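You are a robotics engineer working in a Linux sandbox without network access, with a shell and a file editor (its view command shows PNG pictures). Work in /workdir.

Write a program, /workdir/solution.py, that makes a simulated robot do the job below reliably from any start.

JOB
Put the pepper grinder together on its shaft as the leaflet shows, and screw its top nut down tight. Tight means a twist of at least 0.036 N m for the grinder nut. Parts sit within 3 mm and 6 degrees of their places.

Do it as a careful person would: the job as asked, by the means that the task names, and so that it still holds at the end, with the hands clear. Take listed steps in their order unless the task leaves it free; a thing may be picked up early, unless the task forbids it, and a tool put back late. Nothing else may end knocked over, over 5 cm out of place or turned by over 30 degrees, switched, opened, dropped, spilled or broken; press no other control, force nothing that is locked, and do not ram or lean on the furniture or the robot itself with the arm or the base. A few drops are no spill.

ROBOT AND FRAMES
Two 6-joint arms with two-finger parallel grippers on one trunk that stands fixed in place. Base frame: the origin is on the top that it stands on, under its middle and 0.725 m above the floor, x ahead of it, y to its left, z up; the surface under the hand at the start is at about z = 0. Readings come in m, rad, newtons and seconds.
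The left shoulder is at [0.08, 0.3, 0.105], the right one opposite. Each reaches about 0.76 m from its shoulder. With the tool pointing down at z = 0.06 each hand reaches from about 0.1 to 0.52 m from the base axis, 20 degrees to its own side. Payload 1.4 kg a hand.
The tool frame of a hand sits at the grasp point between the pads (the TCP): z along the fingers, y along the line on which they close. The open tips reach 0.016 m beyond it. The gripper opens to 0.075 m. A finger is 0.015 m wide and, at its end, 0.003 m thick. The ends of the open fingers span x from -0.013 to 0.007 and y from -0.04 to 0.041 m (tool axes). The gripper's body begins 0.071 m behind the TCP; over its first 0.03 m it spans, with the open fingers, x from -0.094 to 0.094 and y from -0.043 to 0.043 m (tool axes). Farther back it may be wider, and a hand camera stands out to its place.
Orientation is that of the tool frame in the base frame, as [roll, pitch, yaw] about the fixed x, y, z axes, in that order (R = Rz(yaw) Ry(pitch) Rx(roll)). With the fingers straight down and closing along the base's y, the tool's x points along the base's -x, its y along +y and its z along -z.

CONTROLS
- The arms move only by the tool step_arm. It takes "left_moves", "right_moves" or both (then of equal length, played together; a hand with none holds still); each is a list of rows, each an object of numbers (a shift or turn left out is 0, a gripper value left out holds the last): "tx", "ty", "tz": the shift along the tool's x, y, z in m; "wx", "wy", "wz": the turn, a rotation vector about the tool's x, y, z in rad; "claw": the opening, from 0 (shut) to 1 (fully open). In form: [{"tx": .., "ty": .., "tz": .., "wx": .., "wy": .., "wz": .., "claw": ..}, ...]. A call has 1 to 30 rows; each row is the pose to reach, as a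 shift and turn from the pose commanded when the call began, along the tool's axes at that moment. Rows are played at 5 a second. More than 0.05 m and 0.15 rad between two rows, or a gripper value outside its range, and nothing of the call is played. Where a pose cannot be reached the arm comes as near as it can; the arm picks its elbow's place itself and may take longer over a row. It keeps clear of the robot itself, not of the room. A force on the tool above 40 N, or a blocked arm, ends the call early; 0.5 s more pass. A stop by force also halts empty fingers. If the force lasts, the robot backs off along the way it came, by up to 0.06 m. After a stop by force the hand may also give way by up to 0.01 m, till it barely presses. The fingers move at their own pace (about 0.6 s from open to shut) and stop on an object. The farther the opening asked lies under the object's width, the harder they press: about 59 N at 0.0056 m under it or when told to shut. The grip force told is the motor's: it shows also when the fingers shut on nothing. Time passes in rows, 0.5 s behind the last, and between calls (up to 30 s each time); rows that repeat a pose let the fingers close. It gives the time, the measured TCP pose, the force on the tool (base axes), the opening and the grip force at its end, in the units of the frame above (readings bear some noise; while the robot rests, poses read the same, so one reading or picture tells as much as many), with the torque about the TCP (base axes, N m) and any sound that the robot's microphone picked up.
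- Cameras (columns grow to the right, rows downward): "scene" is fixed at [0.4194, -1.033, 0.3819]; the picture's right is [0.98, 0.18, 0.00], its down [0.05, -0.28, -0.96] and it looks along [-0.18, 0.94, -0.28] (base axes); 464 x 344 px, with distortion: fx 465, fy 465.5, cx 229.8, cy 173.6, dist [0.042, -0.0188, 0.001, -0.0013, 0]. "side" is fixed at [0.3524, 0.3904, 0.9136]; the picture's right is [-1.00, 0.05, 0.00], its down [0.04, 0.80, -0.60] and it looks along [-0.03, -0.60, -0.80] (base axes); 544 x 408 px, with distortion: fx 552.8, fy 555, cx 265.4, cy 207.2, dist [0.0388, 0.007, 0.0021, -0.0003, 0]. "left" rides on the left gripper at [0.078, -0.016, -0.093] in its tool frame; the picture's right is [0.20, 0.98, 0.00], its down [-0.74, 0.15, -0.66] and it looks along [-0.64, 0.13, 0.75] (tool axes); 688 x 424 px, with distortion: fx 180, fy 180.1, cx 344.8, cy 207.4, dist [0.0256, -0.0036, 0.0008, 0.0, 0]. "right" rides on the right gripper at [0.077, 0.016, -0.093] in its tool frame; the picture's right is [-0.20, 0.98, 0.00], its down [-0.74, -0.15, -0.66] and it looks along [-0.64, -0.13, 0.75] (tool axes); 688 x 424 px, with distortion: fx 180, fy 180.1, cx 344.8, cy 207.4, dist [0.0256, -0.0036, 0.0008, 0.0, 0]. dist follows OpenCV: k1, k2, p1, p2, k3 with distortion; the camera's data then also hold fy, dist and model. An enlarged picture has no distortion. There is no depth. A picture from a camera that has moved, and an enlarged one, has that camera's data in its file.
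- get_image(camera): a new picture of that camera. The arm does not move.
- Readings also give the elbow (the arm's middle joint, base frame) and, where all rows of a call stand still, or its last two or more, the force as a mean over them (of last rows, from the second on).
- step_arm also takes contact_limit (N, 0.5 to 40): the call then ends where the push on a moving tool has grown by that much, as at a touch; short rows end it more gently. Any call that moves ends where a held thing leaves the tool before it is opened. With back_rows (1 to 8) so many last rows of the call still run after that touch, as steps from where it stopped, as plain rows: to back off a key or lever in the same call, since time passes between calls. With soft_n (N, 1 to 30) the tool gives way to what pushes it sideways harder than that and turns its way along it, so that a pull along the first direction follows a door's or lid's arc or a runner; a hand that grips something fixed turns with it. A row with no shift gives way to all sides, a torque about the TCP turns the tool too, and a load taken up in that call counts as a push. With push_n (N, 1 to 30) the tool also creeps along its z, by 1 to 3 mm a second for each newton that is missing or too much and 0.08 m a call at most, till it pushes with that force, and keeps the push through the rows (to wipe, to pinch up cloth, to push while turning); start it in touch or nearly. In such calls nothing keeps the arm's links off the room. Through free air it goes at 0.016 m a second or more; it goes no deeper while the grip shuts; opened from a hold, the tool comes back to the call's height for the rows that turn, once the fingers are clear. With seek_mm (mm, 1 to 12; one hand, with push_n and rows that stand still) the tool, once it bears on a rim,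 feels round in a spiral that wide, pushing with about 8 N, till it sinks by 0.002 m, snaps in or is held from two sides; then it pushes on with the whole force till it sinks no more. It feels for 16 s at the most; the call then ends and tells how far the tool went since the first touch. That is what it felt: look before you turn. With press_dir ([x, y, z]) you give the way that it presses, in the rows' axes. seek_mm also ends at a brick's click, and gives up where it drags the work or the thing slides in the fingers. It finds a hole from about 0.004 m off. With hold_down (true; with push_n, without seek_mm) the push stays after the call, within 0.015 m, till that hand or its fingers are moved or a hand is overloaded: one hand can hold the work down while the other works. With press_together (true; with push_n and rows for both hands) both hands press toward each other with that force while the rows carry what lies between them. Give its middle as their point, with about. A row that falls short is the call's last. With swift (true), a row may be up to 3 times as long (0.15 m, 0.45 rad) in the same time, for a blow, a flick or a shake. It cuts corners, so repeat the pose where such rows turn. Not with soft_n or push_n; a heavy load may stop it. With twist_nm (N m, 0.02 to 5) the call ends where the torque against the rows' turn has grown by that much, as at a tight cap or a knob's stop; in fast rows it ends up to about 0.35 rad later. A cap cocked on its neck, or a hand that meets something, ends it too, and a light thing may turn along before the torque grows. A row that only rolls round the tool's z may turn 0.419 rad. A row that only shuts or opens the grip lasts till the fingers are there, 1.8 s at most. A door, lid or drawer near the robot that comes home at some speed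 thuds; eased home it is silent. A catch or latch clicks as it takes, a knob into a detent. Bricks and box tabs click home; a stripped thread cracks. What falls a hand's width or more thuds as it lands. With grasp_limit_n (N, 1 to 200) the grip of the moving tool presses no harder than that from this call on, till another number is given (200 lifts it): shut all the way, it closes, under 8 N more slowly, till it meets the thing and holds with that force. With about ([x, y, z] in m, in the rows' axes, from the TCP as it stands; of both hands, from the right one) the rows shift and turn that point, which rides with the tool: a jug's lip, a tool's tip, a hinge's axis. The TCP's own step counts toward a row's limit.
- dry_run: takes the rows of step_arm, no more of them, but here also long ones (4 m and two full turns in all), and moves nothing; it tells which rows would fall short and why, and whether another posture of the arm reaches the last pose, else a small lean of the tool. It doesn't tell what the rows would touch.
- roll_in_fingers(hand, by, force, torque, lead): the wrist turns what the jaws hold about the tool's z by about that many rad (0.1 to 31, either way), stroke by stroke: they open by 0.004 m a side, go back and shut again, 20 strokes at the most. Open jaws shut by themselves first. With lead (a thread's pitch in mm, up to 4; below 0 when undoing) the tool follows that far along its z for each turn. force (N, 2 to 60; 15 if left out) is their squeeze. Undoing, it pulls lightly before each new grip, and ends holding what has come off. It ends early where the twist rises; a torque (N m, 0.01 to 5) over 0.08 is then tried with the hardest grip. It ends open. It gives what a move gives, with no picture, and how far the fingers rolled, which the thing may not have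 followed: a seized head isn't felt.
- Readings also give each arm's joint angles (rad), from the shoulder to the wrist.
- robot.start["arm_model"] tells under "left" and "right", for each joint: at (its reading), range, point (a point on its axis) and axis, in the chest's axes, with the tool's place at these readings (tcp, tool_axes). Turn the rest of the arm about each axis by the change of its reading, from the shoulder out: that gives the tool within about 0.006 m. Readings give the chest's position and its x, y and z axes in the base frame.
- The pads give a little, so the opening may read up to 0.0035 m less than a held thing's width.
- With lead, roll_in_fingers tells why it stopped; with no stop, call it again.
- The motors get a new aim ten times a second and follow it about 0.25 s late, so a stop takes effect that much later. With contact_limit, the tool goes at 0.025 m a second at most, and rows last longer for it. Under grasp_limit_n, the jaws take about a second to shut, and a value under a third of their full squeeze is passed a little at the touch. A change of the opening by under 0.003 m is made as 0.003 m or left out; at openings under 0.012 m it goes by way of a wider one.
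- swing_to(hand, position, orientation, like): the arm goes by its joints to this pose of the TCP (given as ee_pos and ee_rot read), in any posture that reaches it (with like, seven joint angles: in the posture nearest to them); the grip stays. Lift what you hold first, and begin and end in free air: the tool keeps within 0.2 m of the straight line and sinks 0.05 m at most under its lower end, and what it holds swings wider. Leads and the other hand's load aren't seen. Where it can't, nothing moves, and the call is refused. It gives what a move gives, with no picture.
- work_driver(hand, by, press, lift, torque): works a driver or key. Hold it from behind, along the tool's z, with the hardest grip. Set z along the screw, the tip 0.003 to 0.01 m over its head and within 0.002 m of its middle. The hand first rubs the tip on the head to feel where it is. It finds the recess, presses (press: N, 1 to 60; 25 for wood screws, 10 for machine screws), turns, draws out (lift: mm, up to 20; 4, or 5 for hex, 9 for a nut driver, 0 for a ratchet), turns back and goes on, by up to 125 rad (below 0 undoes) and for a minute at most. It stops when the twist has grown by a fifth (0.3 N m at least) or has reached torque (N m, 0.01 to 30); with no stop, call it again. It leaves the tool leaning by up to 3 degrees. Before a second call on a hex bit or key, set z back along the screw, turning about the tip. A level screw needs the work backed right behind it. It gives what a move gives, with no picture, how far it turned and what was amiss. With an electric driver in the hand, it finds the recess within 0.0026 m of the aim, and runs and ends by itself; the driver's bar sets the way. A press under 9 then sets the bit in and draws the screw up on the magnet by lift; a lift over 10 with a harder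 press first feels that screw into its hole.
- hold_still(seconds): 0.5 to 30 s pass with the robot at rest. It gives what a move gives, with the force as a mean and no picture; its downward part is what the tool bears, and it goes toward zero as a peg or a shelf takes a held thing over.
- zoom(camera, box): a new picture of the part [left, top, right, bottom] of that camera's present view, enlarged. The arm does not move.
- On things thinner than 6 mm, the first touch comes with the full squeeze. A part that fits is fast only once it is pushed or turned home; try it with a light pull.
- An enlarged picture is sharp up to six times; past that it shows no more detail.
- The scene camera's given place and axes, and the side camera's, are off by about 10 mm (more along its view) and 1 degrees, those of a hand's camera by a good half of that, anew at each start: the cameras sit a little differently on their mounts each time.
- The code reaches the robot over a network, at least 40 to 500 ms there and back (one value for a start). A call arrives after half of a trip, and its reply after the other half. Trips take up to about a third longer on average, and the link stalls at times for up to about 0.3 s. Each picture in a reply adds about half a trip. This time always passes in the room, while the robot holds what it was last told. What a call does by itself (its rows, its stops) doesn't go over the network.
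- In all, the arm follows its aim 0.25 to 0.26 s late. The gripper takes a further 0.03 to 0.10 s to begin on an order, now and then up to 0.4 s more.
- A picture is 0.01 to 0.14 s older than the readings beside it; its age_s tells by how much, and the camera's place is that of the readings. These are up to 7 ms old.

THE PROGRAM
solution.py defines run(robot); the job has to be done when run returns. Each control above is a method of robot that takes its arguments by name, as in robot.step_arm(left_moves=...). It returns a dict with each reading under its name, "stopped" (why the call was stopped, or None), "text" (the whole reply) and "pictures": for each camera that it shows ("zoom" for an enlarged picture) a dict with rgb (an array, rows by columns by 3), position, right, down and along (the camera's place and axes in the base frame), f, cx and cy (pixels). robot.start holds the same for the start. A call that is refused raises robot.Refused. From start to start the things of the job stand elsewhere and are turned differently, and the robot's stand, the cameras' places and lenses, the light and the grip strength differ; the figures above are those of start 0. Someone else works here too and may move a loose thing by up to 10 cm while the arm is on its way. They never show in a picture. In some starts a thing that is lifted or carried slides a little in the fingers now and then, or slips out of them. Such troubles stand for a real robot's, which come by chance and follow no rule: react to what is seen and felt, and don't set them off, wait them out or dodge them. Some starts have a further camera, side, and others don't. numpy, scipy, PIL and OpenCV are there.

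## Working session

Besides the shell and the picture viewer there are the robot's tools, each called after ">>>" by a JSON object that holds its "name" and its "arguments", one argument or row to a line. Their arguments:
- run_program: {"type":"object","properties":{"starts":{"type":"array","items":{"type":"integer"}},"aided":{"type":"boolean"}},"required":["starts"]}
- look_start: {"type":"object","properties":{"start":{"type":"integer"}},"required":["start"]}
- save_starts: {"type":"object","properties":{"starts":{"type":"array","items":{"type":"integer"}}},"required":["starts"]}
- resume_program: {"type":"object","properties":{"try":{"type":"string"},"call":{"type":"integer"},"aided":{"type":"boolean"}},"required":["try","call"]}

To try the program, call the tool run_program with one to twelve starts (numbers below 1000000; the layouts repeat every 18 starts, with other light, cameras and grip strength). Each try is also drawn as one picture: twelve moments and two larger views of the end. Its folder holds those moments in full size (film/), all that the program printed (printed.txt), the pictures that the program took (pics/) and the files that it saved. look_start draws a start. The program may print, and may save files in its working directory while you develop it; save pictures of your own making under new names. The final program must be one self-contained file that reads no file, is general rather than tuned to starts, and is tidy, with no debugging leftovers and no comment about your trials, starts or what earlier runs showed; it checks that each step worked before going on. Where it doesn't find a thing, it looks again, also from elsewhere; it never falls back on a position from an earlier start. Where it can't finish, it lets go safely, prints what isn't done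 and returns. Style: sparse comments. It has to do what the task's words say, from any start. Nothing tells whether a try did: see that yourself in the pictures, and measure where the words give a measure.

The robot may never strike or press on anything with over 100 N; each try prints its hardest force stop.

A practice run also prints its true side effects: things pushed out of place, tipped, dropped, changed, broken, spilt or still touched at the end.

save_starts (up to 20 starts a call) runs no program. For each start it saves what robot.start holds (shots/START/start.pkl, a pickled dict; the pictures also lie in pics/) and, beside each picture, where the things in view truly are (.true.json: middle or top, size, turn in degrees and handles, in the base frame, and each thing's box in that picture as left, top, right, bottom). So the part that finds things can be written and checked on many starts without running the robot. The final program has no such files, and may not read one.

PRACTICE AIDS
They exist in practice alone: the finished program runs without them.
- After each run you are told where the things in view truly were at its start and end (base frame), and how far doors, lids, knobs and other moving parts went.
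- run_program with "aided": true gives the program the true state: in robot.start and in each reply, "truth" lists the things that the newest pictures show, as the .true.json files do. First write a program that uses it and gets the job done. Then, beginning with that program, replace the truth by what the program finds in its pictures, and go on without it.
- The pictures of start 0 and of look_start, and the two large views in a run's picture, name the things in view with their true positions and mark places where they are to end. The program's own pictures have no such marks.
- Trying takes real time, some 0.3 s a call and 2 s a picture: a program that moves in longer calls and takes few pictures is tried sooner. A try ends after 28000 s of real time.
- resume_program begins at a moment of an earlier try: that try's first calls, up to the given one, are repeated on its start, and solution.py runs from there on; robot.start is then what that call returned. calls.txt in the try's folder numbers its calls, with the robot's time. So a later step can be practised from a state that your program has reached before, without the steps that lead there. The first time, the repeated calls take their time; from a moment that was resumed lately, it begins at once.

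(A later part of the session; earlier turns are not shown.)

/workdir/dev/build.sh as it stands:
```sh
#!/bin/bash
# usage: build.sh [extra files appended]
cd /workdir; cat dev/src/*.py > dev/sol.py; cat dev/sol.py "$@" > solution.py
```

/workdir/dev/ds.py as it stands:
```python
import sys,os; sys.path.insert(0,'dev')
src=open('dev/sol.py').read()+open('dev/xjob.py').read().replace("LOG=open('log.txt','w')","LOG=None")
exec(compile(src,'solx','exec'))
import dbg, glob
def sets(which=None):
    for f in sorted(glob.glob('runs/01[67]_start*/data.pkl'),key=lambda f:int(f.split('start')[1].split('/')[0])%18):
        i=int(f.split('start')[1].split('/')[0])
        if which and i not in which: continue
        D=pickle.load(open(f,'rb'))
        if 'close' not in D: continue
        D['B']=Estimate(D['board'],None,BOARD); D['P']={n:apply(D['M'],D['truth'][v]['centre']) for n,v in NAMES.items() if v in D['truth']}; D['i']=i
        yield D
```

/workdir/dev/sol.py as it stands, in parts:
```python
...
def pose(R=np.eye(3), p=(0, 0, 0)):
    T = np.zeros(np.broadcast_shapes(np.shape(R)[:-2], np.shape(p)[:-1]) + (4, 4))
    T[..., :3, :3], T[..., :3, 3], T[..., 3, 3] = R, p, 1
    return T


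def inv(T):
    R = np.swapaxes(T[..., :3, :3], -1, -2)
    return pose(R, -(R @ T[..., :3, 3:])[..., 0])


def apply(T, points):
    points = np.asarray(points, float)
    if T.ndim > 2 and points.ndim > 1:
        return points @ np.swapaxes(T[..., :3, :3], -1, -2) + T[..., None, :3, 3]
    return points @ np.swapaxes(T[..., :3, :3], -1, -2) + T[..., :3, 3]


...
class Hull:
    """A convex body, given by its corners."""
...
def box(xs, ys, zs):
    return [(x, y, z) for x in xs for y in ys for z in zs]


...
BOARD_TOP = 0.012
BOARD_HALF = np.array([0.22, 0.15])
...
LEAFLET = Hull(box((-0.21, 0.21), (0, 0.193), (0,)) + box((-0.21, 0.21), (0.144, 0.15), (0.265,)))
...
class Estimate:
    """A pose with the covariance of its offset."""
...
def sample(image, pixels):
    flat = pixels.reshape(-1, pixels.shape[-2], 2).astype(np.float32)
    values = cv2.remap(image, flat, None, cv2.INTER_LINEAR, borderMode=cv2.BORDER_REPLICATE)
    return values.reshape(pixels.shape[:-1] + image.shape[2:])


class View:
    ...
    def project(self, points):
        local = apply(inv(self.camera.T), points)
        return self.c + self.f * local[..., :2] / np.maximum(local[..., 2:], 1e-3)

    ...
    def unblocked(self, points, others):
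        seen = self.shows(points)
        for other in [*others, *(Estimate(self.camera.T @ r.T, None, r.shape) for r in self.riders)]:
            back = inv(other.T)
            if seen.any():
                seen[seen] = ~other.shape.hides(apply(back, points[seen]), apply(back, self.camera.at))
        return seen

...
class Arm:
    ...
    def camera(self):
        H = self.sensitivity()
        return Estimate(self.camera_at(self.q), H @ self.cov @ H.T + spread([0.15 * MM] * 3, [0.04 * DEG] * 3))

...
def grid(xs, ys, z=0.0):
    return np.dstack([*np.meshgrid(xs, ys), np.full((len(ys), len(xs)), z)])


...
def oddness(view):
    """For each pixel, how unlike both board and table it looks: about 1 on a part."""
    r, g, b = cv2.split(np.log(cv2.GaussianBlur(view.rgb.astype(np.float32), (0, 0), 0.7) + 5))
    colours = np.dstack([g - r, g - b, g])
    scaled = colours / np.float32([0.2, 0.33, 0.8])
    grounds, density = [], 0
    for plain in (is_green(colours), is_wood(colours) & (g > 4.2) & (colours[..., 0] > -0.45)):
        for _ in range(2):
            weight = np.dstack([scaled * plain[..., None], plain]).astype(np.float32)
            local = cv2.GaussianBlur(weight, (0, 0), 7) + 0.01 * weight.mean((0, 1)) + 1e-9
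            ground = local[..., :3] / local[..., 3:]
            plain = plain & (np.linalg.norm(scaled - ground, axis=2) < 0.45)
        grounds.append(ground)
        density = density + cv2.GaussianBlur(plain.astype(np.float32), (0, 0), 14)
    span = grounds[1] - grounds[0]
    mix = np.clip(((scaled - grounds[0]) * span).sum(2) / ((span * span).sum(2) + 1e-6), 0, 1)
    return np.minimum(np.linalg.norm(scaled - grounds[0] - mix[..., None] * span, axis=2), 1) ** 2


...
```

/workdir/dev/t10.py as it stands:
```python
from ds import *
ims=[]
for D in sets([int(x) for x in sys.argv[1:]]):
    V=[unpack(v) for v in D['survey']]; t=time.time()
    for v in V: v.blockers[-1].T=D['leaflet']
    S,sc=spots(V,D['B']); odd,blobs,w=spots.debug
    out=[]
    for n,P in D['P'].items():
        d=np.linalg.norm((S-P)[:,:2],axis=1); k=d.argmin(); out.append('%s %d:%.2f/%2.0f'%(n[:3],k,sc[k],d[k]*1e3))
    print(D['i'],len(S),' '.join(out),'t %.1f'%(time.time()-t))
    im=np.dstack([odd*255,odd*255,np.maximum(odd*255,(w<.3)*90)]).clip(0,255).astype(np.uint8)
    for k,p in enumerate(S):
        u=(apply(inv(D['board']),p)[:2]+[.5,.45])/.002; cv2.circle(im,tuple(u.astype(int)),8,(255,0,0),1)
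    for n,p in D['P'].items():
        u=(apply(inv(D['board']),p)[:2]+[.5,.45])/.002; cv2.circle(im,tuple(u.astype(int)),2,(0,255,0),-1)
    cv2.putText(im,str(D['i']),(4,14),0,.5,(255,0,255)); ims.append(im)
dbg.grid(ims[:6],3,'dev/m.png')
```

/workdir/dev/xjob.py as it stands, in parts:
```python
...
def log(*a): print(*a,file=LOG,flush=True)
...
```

View /workdir/dev/m.png

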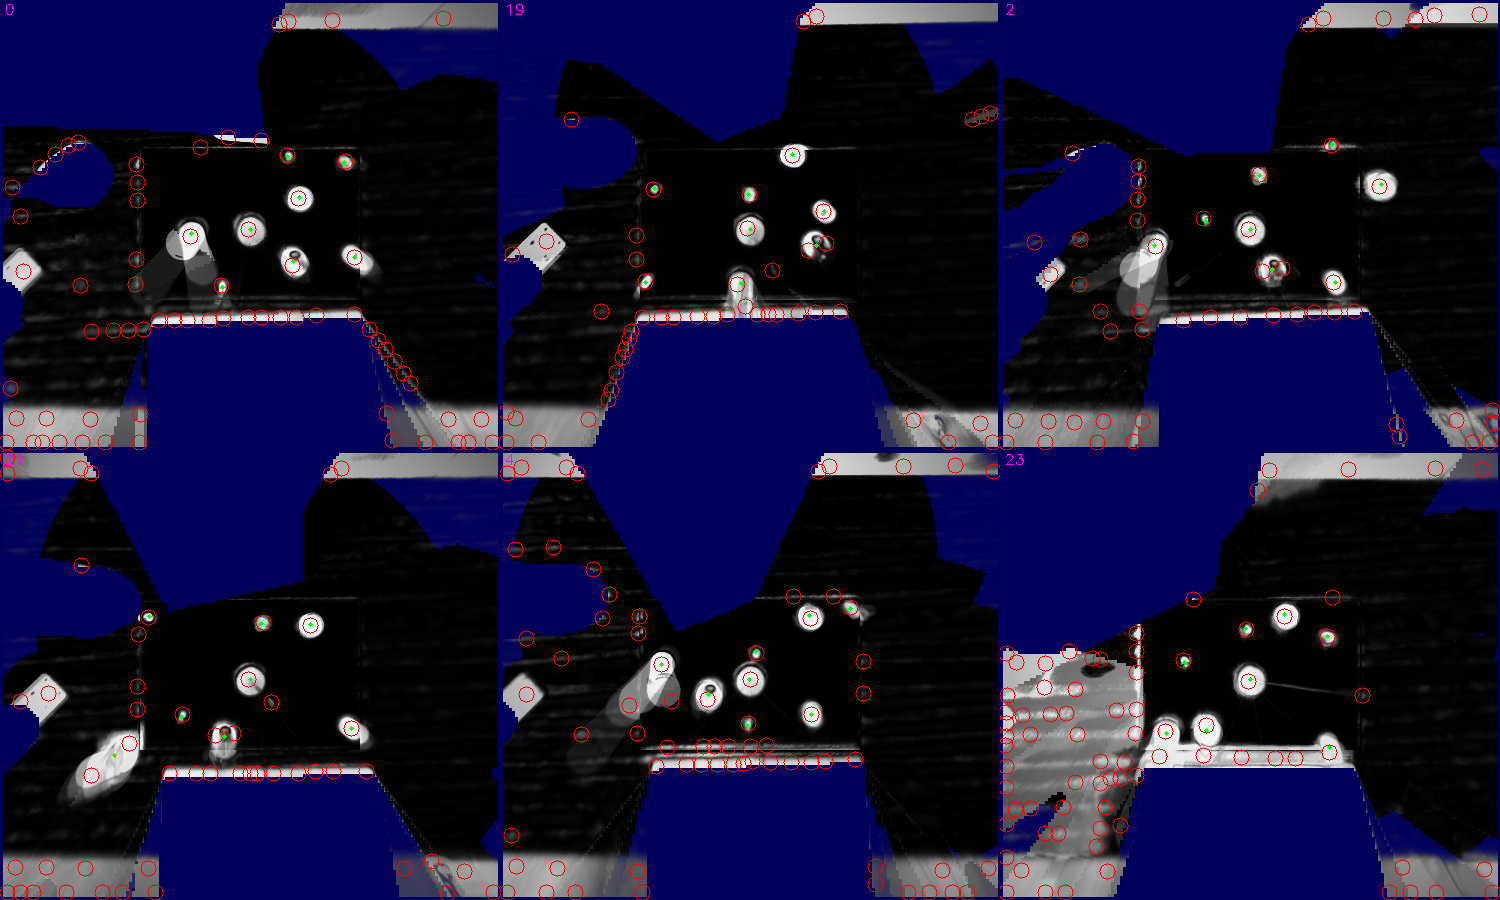

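```bash
cd /workdir && cat > dev/src/g1_find.py <<'E'


def ground_level(board, points):
    return BOARD_TOP * (np.abs(apply(inv(board.T), points)[..., :2]) < BOARD_HALF).all(-1)


def oddness(view, board):
    """For each pixel, how unlike both board and table it looks: about 1 on a part."""
    r, g, b = cv2.split(np.log(cv2.GaussianBlur(view.rgb.astype(np.float32), (0, 0), 0.7) + 5))
    scale = np.float32([0.2, 0.33, 0.8])
    colours = np.dstack([g - r, g - b, g]) / scale
    points = apply(board.T, grid(np.arange(-0.35, 0.35, 0.01), np.arange(-0.3, 0.3, 0.01))).reshape(-1, 3)
    points[:, 2] = ground_level(board, points)
    points = points[view.unblocked(points, [*view.blockers, board])]
    grounds = []
    for level, usual in ((BOARD_TOP, (0.13, 0.23, 5.1)), (0, (-0.26, 0.44, 5.0))):
        samples = np.r_[[usual] * 20, view.colours(points[points[:, 2] == level, None].repeat(2, 1))[:, 0]]
        ground = middle = np.float32(np.median(samples, 0) / scale)
        for limit in (0.7, 0.45):
            plain = np.linalg.norm(colours - ground, axis=2, keepdims=True) < limit
            local = cv2.GaussianBlur(np.dstack([colours * plain, plain]), (0, 0), 7)
            ground = (local[..., :3] + 0.02 * middle) / (local[..., 3:] + 0.02)
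        grounds.append(ground)
    span = grounds[1] - grounds[0]
    mix = np.clip(((colours - grounds[0]) * span).sum(2) / ((span * span).sum(2) + 1e-6), 0, 1)
    return np.minimum(np.linalg.norm(colours - grounds[0] - mix[..., None] * span, axis=2), 1) ** 2


def spots(views, board, known):
    """Places where something other than the known bodies stands out from board and table, the clearest first."""
    cell = 0.002
    points = apply(board.T, grid(np.arange(-270, 270) * cell, np.arange(-240, 240) * cell))
    points[..., 2] = ground_level(board, points) + 0.008
    total, weights = np.zeros(points.shape[:2]), np.full(points.shape[:2], 0.08)
    for view in views:
        sight = view.camera.at - points
        behind = (points - sight * 0.008 / sight[..., 2:])[1::3, 1::3]
        seen = view.unblocked(behind.reshape(-1, 3), [*view.blockers, *known]).reshape(behind.shape[:2])
        weight = np.kron(ndimage.binary_erosion(seen), np.ones((3, 3))) * sight[..., 2] / np.linalg.norm(sight, axis=2) ** 3 / 11
        total += weight * sample(oddness(view, board), view.project(points))
        weights += weight
    blobs = np.zeros_like(total)
    for size in (3, 5, 9):
        xx, xy, yy = (-size ** 2 * ndimage.gaussian_filter(total / weights, size, order) for order in ((0, 2), (1, 1), (2, 0)))
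        blobs = np.maximum(blobs, xx + yy - np.hypot(xx - yy, 2 * xy))
    peaks = (blobs == ndimage.maximum_filter(blobs, 15)) & (blobs > 0.06)
    spots.debug = total / weights, blobs, weights
    order = np.argsort(-blobs[peaks])
    return points[peaks][order], blobs[peaks][order]
E
python - <<'E'
s=open('dev/t10.py').read()
s=s.replace("S,sc=spots(V,D['B'])","S,sc=spots(V,D['B'],[Estimate(D['leaflet'],None,LEAFLET)]+[Estimate(pose(p=[.06,y,0]),None,Hull(box((-.045,.045),(-.11,.11),(-.001,.025)))) for y in(-.3,.3)])").replace("[.5,.45]","[.54,.48]")
open('dev/t10.py','w').write(s)
E
dev/build.sh dev/xjob.py; python dev/t10.py; python dev/t10.py 23 33 16 35 14 27 >/dev/null
```

```text
0 75 con 4:0.41/ 3 rin 6:0.39/ 2 bar 5:0.39/ 1 gui 0:0.68/ 2 col 9:0.31/ 7 hea 1:0.51/ 2 nut 3:0.41/ 3 foo 2:0.50/ 0 t 1.3
19 43 con 4:0.48/ 3 rin 1:0.58/ 2 bar 8:0.27/ 5 gui 0:0.61/ 3 col 6:0.35/ 3 hea 2:0.52/ 3 nut 5:0.45/ 2 foo 3:0.49/ 2 t 1.2
2 59 con 4:0.47/ 3 rin 3:0.49/ 1 bar 6:0.35/ 5 gui 5:0.46/ 4 col 1:0.51/ 0 hea 2:0.49/ 2 nut 9:0.23/ 3 foo 0:0.53/ 0 t 1.2
21 48 con 1:0.50/ 1 rin 5:0.44/ 3 bar 9:0.21/32 gui 0:0.69/ 2 col 4:0.46/ 2 hea 6:0.33/ 4 nut 2:0.47/ 3 foo 3:0.47/ 3 t 1.2
4 60 con 8:0.25/ 2 rin 1:0.56/ 2 bar 5:0.35/ 2 gui 0:0.63/ 5 col 4:0.40/ 3 hea 2:0.50/ 2 nut 6:0.34/ 3 foo 3:0.47/ 3 t 1.3
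23 91 con 4:0.45/ 2 rin 3:0.49/ 4 bar 11:0.30/ 7 gui 0:0.60/ 5 col 2:0.54/ 1 hea 6:0.39/14 nut 5:0.45/ 4 foo 1:0.57/ 2 t 1.3
6 48 con 2:0.42/ 2 rin 5:0.35/ 5 bar 4:0.38/ 5 gui 1:0.47/ 6 col 9:0.24/ 6 hea 3:0.42/ 5 nut 6:0.31/ 3 foo 0:0.48/ 3 t 1.4
8 47 con 2:0.56/ 1 rin 0:0.66/ 1 bar 4:0.41/ 0 gui 1:0.59/ 4 col 9:0.30/10 hea 6:0.39/ 7 nut 7:0.38/ 2 foo 3:0.52/ 3 t 1.3
27 57 con 7:0.30/ 7 rin 0:0.58/ 2 bar 2:0.44/ 4 gui 1:0.48/ 4 col 19:0.15/20 hea 6:0.36/ 8 nut 8:0.27/ 7 foo 3:0.42/ 4 t 1.3
10 55 con 3:0.42/ 2 rin 2:0.43/ 1 bar 1:0.44/ 2 gui 0:0.66/ 1 col 4:0.39/ 1 hea 7:0.34/17 nut 5:0.39/ 1 foo 6:0.35/ 2 t 1.3
29 42 con 5:0.37/ 8 rin 1:0.56/ 1 bar 6:0.31/ 3 gui 0:0.60/ 3 col 4:0.41/ 1 hea 2:0.52/ 2 nut 7:0.30/ 7 foo 3:0.47/ 2 t 1.3
12 55 con 5:0.40/ 4 rin 1:0.58/ 3 bar 7:0.36/ 4 gui 0:0.64/ 4 col 3:0.51/ 1 hea 6:0.39/10 nut 4:0.45/ 2 foo 2:0.53/ 4 t 1.3
49 48 con 2:0.52/ 2 rin 0:0.59/ 1 bar 10:0.32/ 5 gui 3:0.47/ 5 col 1:0.52/ 2 hea 9:0.33/19 nut 7:0.36/ 9 foo 4:0.47/ 3 t 1.4
31 64 con 4:0.40/ 3 rin 0:0.59/ 1 bar 7:0.34/ 1 gui 3:0.44/12 col 1:0.49/ 0 hea 8:0.32/23 nut 6:0.34/ 8 foo 2:0.45/ 4 t 1.4
14 75 con 3:0.47/ 1 rin 4:0.38/ 1 bar 8:0.32/ 5 gui 0:0.63/ 3 col 23:0.19/ 6 hea 1:0.53/ 6 nut 15:0.26/10 foo 2:0.50/ 2 t 1.3
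33 68 con 1:0.44/ 2 rin 6:0.36/17 bar 5:0.37/ 6 gui 2:0.43/ 5 col 8:0.31/ 3 hea 4:0.38/10 nut 3:0.42/ 3 foo 0:0.58/ 5 t 1.3
16 70 con 4:0.43/ 3 rin 1:0.59/ 3 bar 24:0.17/36 gui 0:0.60/ 3 col 7:0.37/ 1 hea 6:0.39/ 5 nut 5:0.40/ 1 foo 3:0.43/ 6 t 1.4
35 44 con 2:0.40/ 2 rin 1:0.43/ 4 bar 5:0.34/ 4 gui 0:0.54/ 7 col 10:0.25/ 4 hea 6:0.32/24 nut 4:0.37/ 4 foo 3:0.39/ 0 t 1.4
```

View /workdir/dev/m.png

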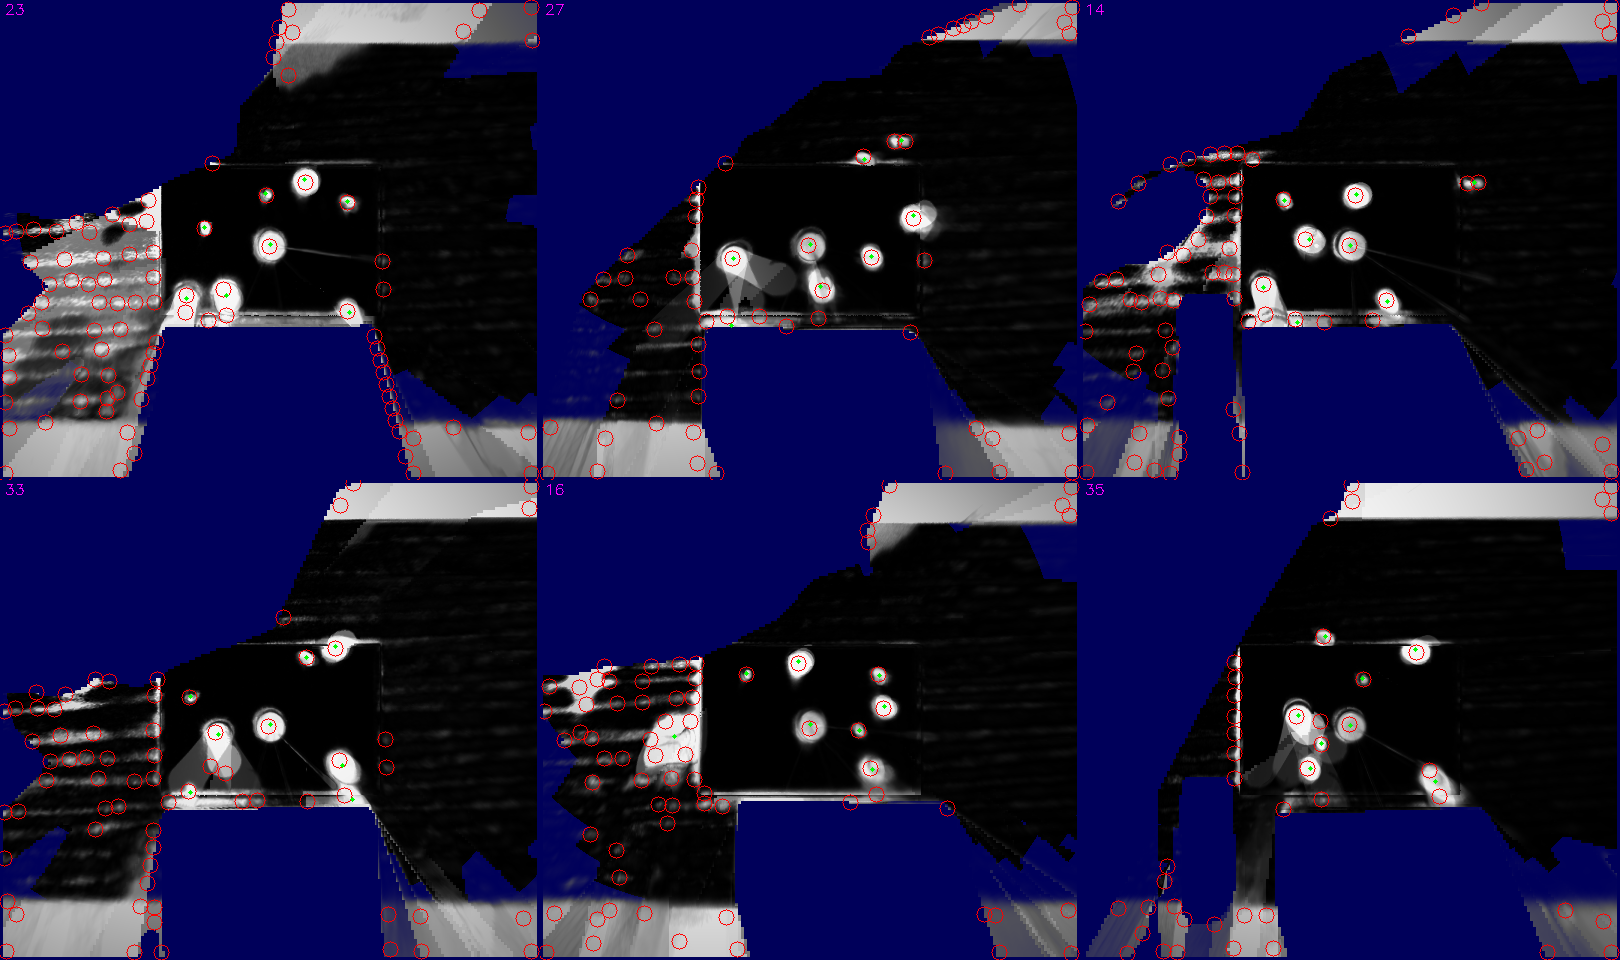

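```bash
cd /workdir && wc -l dev/src/*.py dev/*.py && ls runs
```

```text
Foot is LOOSE (rubber pad 2mm, disc top z=.026). Cone grasp+in-hand fit work (run 009). lean>45 hides the disc from the camera.
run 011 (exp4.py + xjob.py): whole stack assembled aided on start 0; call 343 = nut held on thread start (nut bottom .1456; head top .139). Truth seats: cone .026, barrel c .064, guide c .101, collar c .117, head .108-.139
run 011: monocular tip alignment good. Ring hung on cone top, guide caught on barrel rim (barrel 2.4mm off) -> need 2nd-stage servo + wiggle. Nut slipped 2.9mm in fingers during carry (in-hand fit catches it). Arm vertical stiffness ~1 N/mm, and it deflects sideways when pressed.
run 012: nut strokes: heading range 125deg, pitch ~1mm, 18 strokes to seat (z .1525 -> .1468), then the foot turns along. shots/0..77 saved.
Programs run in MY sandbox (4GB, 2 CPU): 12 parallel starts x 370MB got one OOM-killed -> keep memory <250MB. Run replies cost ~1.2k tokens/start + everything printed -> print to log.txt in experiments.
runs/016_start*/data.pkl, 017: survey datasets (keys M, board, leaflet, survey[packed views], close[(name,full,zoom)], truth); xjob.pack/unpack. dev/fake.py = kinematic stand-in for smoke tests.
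    97 dev/src/a_base.py
   141 dev/src/b_shapes.py
    60 dev/src/c_parts.py
   213 dev/src/d_vision.py
   216 dev/src/e_arm.py
    72 dev/src/f_space.py
    61 dev/src/g0_board.py
    49 dev/src/g1_find.py
   152 dev/src/g_scene.py
    58 dev/src/h_work.py
    55 dev/calib1.py
    24 dev/calib2.py
    20 dev/dbg.py
    12 dev/ds.py
    30 dev/exp1.py
    19 dev/exp2.py
    23 dev/exp3.py
    71 dev/exp4.py
    31 dev/exp5.py
    29 dev/exp6.py
    24 dev/fake.py
    15 dev/geo1.py
    14 dev/geo2.py
    20 dev/geo3.py
    44 dev/kin.py
    14 dev/mem.py
    15 dev/mont.py
    24 dev/overview.py
    57 dev/prof.py
  1119 dev/sol.py
    26 dev/t1.py
    17 dev/t10.py
    13 dev/t2.py
    26 dev/t3.py
    19 dev/t4.py
     9 dev/t5.py
    10 dev/t6.py
     5 dev/t7.py
    18 dev/t8.py
    21 dev/t9.py
    21 dev/t9b.py
    13 dev/ws.py
    46 dev/xjob.py
    38 dev/xlib.py
  3061 total
002_start9
003_start13
004_start0
005_start0
006_start0
006_start18
006_start36
007_start0
008_start0
009_start0
010_start0
011_start0
012_start0
016_start0
016_start10
016_start19
016_start2
016_start21
016_start23
016_start25
016_start27
016_start29
016_start4
016_start6
016_start8
017_start12
017_start14
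017_start16
017_start31
017_start33
017_start35
017_start43
017_start49
```

```bash
cd /workdir && cat dev/src/a_base.py dev/src/b_shapes.py dev/src/c_parts.py
```

```text
"""Assembles the pepper grinder on its shaft and screws the nut tight.

The hand cameras find the board, calibrate the soft arms on its edges and locate each part by
fitting its outline. Lengths are in metres; poses are 4x4 matrices in the board-anchored base frame.
"""
from functools import cached_property

import cv2
import numpy as np
from scipy import ndimage
from scipy.sparse import csgraph
from scipy.spatial import ConvexHull
from scipy.spatial.transform import Rotation

MM = 1e-3
DEG = np.pi / 180
UP = np.array([0.0, 0.0, 1.0])


class Trouble(Exception):
    """A step that did not work out."""


def unit(v):
    v = np.asarray(v, float)
    return v / (np.linalg.norm(v, axis=-1, keepdims=True) + 1e-12)


def rot(v):
    return Rotation.from_rotvec(v).as_matrix()


def rotvec(R):
    return Rotation.from_matrix(R).as_rotvec()


def about(axis, angles):
    """Rotations about the x, y or z axis (0, 1, 2)."""
    i, j = (axis + 1) % 3, (axis + 2) % 3
    R = np.zeros(np.shape(angles) + (3, 3))
    R[..., axis, axis] = 1
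    R[..., i, i] = R[..., j, j] = np.cos(angles)
    R[..., j, i] = np.sin(angles)
    R[..., i, j] = -R[..., j, i]
    return R


def pose(R=np.eye(3), p=(0, 0, 0)):
    T = np.zeros(np.broadcast_shapes(np.shape(R)[:-2], np.shape(p)[:-1]) + (4, 4))
    T[..., :3, :3], T[..., :3, 3], T[..., 3, 3] = R, p, 1
    return T


def inv(T):
    R = np.swapaxes(T[..., :3, :3], -1, -2)
    return pose(R, -(R @ T[..., :3, 3:])[..., 0])


def apply(T, points):
    points = np.asarray(points, float)
    if T.ndim > 2 and points.ndim > 1:
        return points @ np.swapaxes(T[..., :3, :3], -1, -2) + T[..., None, :3, 3]
    return points @ np.swapaxes(T[..., :3, :3], -1, -2) + T[..., :3, 3]


def nudged(T, d):
    """T shifted by d[:3] and turned by d[3:] about its own origin, both in world axes."""
    return pose(rot(d[3:]) @ T[:3, :3], T[:3, 3] + d[:3])


def offset(T, origin):
    """The d for which nudged(origin, d) is T."""
    return np.r_[T[:3, 3] - origin[:3, 3], rotvec(T[:3, :3] @ origin[:3, :3].T)]


def shifted(T, d):
    return pose(T[..., :3, :3], T[..., :3, 3] + d)


def turn_between(a, b):
    """The shortest rotation that takes direction a to direction b."""
    axis = np.cross(a, b)
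    if np.linalg.norm(axis) < 1e-9:
        axis = np.cross(a, [0.6, 0.8, 0.0])
    return rot(unit(axis) * angle(a, b))


def angle(a, b):
    return float(np.arccos(np.clip(unit(a) @ unit(b), -1, 1)))


def heading(a):
    return np.array([np.cos(a), np.sin(a), 0.0])


def spread(*sigmas):
    return np.diag(np.square(np.hstack(sigmas).astype(float)))


class Lathe:
    """A body of revolution about z. The profile (r, z in mm) runs outward from the bottom."""

    def __init__(self, profile, bands=()):
        self.profile = np.array(profile, float) * MM
        self.radius, self.height = self.profile.max(0)
        self.profile[:, 1] -= self.height / 2
        self.bound = np.hypot(self.radius, self.height / 2)
        self.step = np.roll(self.profile, -1, 0) - self.profile
        self.normal = unit(self.step[:, ::-1] * [1, -1])
        before = np.roll(self.normal, 1, 0)
        self.bend = np.arctan2(before[:, 0] * self.normal[:, 1] - before[:, 1] * self.normal[:, 0],
                               (before * self.normal).sum(1))
        self.crease = np.abs(self.bend) > 32 * DEG
        self.crease[list(bands)] = True
        self.cell = 0.1 * MM
        self.corner = np.array([0, -self.height / 2 - MM])
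        solid = np.zeros((int(self.height / self.cell) + 21, int(self.radius / self.cell) + 11), np.uint8)
        cv2.fillPoly(solid, [np.round((self.profile - self.corner) / self.cell).astype(np.int32)], 1)
        self.solid = cv2.erode(solid, np.ones((5, 5), np.uint8)) > 0

    def contains(self, points):
        r = np.hypot(points[..., 0], points[..., 1]) / self.cell
        z = (points[..., 2] - self.corner[1]) / self.cell
        rows, columns = self.solid.shape
        return self.solid[np.clip(z + 0.5, 0, rows - 1).astype(int), np.clip(r + 0.5, 0, columns - 1).astype(int)]

    def distance(self, points):
        out = np.hypot(points[..., 0], points[..., 1]) - self.radius
        over = np.abs(points[..., 2]) - self.height / 2
        return np.hypot(np.maximum(out, 0), np.maximum(over, 0)) + np.minimum(np.maximum(out, over), 0)

    def hides(self, points, eye):
        ray = unit(eye - points)
        a = (ray[:, :2] ** 2).sum(1) + 1e-12
        b = (ray[:, :2] * points[:, :2]).sum(1) / a
        reach = b * b - ((points[:, :2] ** 2).sum(1) - self.radius ** 2) / a
        root = np.sqrt(np.maximum(reach, 0))
        ends = (np.array([-0.5, 0.5]) * self.height - points[:, 2:]) / (ray[:, 2:] + 1e-12)
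        near = np.maximum(np.maximum(-b - root, ends.min(1)), 0)
        far = np.minimum(np.minimum(root - b, ends.max(1)), np.linalg.norm(eye - points, axis=1))
        t = near[:, None] + (far - near)[:, None] * np.linspace(0.01, 0.99, 40)
        return (far > near) & self.contains(points[:, None] + t[..., None] * ray[:, None]).any(1)

    def edges(self, eye, gap):
        """Points, tangents and outward normals (zero on creases) of the edges seen from eye."""
        rho, facing = np.hypot(eye[0], eye[1]) + 1e-9, np.arctan2(eye[1], eye[0])
        (r, z), (nr, nz) = self.profile.T, self.normal.T
        limb = (nr * r + nz * (z - eye[2])) / (rho * np.where(np.abs(nr) < 1e-9, 1e-9, nr))
        counts = np.where(r > 0, np.maximum(np.round(2 * np.pi * r / gap), 8), 0).astype(int)
        i = np.repeat(np.arange(len(r)), counts)
        a = np.hstack([(np.arange(n) + 0.5) * 2 * np.pi / max(n, 1) for n in counts])
        front = [nr[k] * (rho * np.cos(a) - r[k]) + nz[k] * (eye[2] - z[k]) > 0 for k in (i - 1, i)]
        rim = (front[0] != front[1]) & (self.bend[i] > 0)
        keep = rim | (front[0] & front[1] & self.crease[i])
        i, a, rim = i[keep], a[keep], rim[keep]
        sides = np.flatnonzero((nr > 0.05) & (np.abs(limb) < 1) & (r + self.step[:, 0] / 2 > 0))
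        counts = np.round(np.linalg.norm(self.step[sides], axis=1) / gap).astype(int)
        j = np.tile(np.repeat(sides, counts), 2)
        along = np.tile(np.hstack([(np.arange(n) + 0.5) / max(n, 1) for n in counts] + [[]]), 2)
        b = np.arccos(limb[j]) * np.repeat([1, -1], len(j) // 2)

        def spun(rz, turn):
            return np.c_[rz[:, :1] * np.c_[np.cos(turn + facing), np.sin(turn + facing)], rz[:, 1]]

        points = np.r_[spun(self.profile[i], a), spun(self.profile[j] + along[:, None] * self.step[j], b)]
        tangents = np.r_[spun(np.tile([1.0, 0], (len(i), 1)), a + np.pi / 2), spun(unit(self.step[j]), b)]
        outward = np.r_[spun((self.normal[i] + self.normal[i - 1]) * rim[:, None], a), spun(self.normal[j], b)]
        seen = ~self.hides(points, eye)
        self.debug = np.r_[i, j + along][seen]
        return points[seen], tangents[seen], outward[seen]


class Hull:
    """A convex body, given by its corners."""

    def __init__(self, corners):
        self.corners = np.array(corners, float)
        hull = ConvexHull(self.corners)
        self.planes = np.unique(hull.equations.round(7), axis=0)
        lines = [(np.delete(hull.simplices[f], k), f, g) for f, row in enumerate(hull.neighbors)
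                 for k, g in enumerate(row) if f < g and hull.equations[f, :3] @ hull.equations[g, :3] < 0.9999]
        self.ends = self.corners[[line[0] for line in lines]]
        self.faces = hull.equations[[line[1:] for line in lines]]

    def distance(self, points):
        return (points @ self.planes[:, :3].T + self.planes[:, 3]).max(-1)

    def hides(self, points, eye):
        a = points @ self.planes[:, :3].T + self.planes[:, 3] + 0.2 * MM
        b = eye @ self.planes[:, :3].T + self.planes[:, 3] + 0.2 * MM
        t = a / np.where(np.abs(a - b) < 1e-12, 1e-12, a - b)
        enter, leave = np.where(a > 0, t, 0).max(-1), np.where(b > 0, t, 1).min(-1)
        return (enter < leave) & ~((a > 0) & (b > 0)).any(-1)

    def edges(self, eye, gap):
        front = self.faces[..., :3] @ eye + self.faces[..., 3] > 0
        rim = np.flatnonzero(front[:, 0] != front[:, 1])
        span = self.ends[:, 1] - self.ends[:, 0]
        counts = np.round(np.linalg.norm(span[rim], axis=1) / gap).astype(int)
        i = np.repeat(rim, counts)
        along = np.hstack([(np.arange(n) + 0.5) / max(n, 1) for n in counts] + [[]])
        return self.ends[i, 0] + along[:, None] * span[i], unit(span[i]), self.faces[i, :, :3].sum(1)


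class Union:
    """Several shapes in one frame; only the first `drawn` of them have edges."""

    def __init__(self, pieces, drawn=None):
        self.pieces, self.drawn = pieces, drawn

    def distance(self, points):
        return np.min([piece.distance(points) for piece in self.pieces], 0)

    def hides(self, points, eye):
        return np.any([piece.hides(points, eye) for piece in self.pieces], 0)

    def edges(self, eye, gap):
        found = [np.vstack(x) for x in zip(*(p.edges(eye, gap) for p in self.pieces[:self.drawn]))]
        seen = ~self.hides(found[0], eye)
        return [x[seen] for x in found]


class Balls:
    def __init__(self, centres, radii):
        self.centres, self.radii = centres, radii

    def distance(self, points):
        squares = (points ** 2).sum(-1)[..., None] + (self.centres ** 2).sum(1) - 2 * points @ self.centres.T
        return (np.sqrt(np.maximum(squares, 0)) - self.radii).min(-1)

    def hides(self, points, eye):
        ray, to = (eye - points)[..., None, :], self.centres - points[..., None, :]
        t = np.clip((to * ray).sum(-1) / (ray * ray).sum(-1), 0, 1)
        return (np.linalg.norm(to - t[..., None] * ray, axis=-1) < self.radii).any(-1)


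def box(xs, ys, zs):
    return [(x, y, z) for x in xs for y in ys for z in zs]


SHAPES = {
    "cone": Lathe([(3.54, 0), (12, 0), (12, 8), (9, 18.9), (3.54, 18.9)]),
    "ring": Lathe([(13.85, 0), (17.6, 0), (18.66, 1.05), (18.66, 15.55), (17.42, 16.8), (13.85, 16.8),
                   (12.62, 15.55), (12.62, 1.2)]),
    "barrel": Lathe([(20, 0), (25.3, 0), (26.2, 3.9), (26.4, 11.7), (25.8, 22), (24.8, 38), (24.8, 52), (25.5, 64),
                     (26, 73.7), (24.95, 74.8), (20, 74.8)], bands=(2, 3)),
    "guide": Lathe([(3.52, 0), (18.8, 0), (18.8, 9.2), (24, 9.2), (24, 15), (23.34, 15.66), (4.18, 15.66), (3.52, 15)]),
    "collar": Lathe([(4.19, 0), (7.25, 0), (7.82, 0.57), (7.82, 15.43), (7.25, 16), (4.19, 16), (3.55, 15.36), (3.55, 0.64)]),
    "head": Lathe([(3.4, 0), (20, 0), (23.5, 2), (25.3, 5.5), (26.1, 10), (26.1, 14), (25.1, 18.6), (22.7, 22.8),
                   (19.6, 26.2), (14, 29.3), (9.5, 30.6), (3.4, 31.2)]),
    "nut": Lathe([(3.5, 0), (8.85, 0), (8.85, 10.1), (8.85, 13.35), (5.9, 16.4), (0, 16.4), (0, 12), (3.5, 12)], bands=(2,)),
    "foot": Lathe([(0, 0), (28, 0), (28, 2), (29, 2), (29, 13), (28, 14), (2.95, 14), (2.95, 134.5), (1.4, 136), (0, 136)]),
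}

ORDER = ("cone", "ring", "barrel", "guide", "collar", "head", "nut")
DISC = Lathe([(0, 0), (29, 0), (29, 14), (0, 14)])
SHAFT = Lathe([(0, 0), (3, 0), (3, 136), (0, 136)])
# How high above the foot's underside each part's underside sits, and where along the part it is held.
SEAT = dict(cone=0.014, ring=0.014, barrel=0.014, guide=0.0797, collar=0.0953, head=0.0953, nut=0.1265)
HELD_AT = dict(cone=0.0078, ring=0.0084, barrel=0.032, guide=0.0095, collar=0.008, head=0.011, nut=0.0082)

BOARD_TOP = 0.012
BOARD_HALF = np.array([0.22, 0.15])
BOARD = Hull(box((-0.22, 0.22), (-0.15, 0.15), (0.0015, 0.0105))
             + box((-0.2185, 0.2185), (-0.1485, 0.1485), (0, BOARD_TOP)))
SHEET = Hull(box((-0.21, 0.21), (0,), (0,)) + box((-0.21, 0.21), (0.146,), (0.265,))
             + box((-0.21, 0.21), (0.148,), (0.264,)) + box((-0.21, 0.21), (0.002,), (0,)))
LEAFLET = Hull(box((-0.21, 0.21), (0, 0.193), (0,)) + box((-0.21, 0.21), (0.144, 0.15), (0.265,)))

# A finger's cross-sections in the tool frame, in mm: z, its back edge's x, its thickness.
FINGER = np.array([(16, -5, 3), (-10, -28, 7), (-29, -52, 14), (-40, -93, 18), (-48, -93, 21), (-70, -93, 21)]) * MM
FINGER_FRONT = 6.5 * MM
OPENING = 0.075
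PALM = Hull(box((-0.094, 0.008), (-0.043, 0.043), (-0.062, -0.2)))


def gripper_shape(width, grow=0.0):
    pieces = [Hull([corner for z, back, thick in FINGER[k:k + 2]
                    for corner in box((back - grow, FINGER_FRONT + grow),
                                      side * (width / 2 + np.array([-grow / 3, thick + grow])), (z + grow,))])
              for k in range(len(FINGER) - 1) for side in (-1, 1)]
    return Union(pieces + [PALM], drawn=2)


def finger_balls():
    """Balls (x, distance from the inner face, z, radius) that fill a finger."""
    balls = []
    for z in np.array([14.5, 11, 7, 2, -4, -11, -19, -28, -38, -50, -62]) * MM:
        back, thick = (np.interp(-z, -FINGER[:, 0], FINGER[:, k]) for k in (1, 2))
        r = thick / 2
        count = int(np.ceil((FINGER_FRONT - back - 2 * r) / max(2.2 * r, 0.007))) + 1
        balls += [(x, r, z, r) for x in np.linspace(back + r, FINGER_FRONT - r, count)]
    return np.array(balls)


FINGER_BALLS = finger_balls()
PALM_BALLS = np.array([(*p, 0.016) for p in box(np.linspace(-0.079, -0.008, 5), np.linspace(-0.028, 0.028, 4), (-0.08,))]
                      + [(-0.044, 0, z, 0.032) for z in (-0.11, -0.135, -0.165)] + [(-0.082, 0, -0.1, 0.018)])
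```

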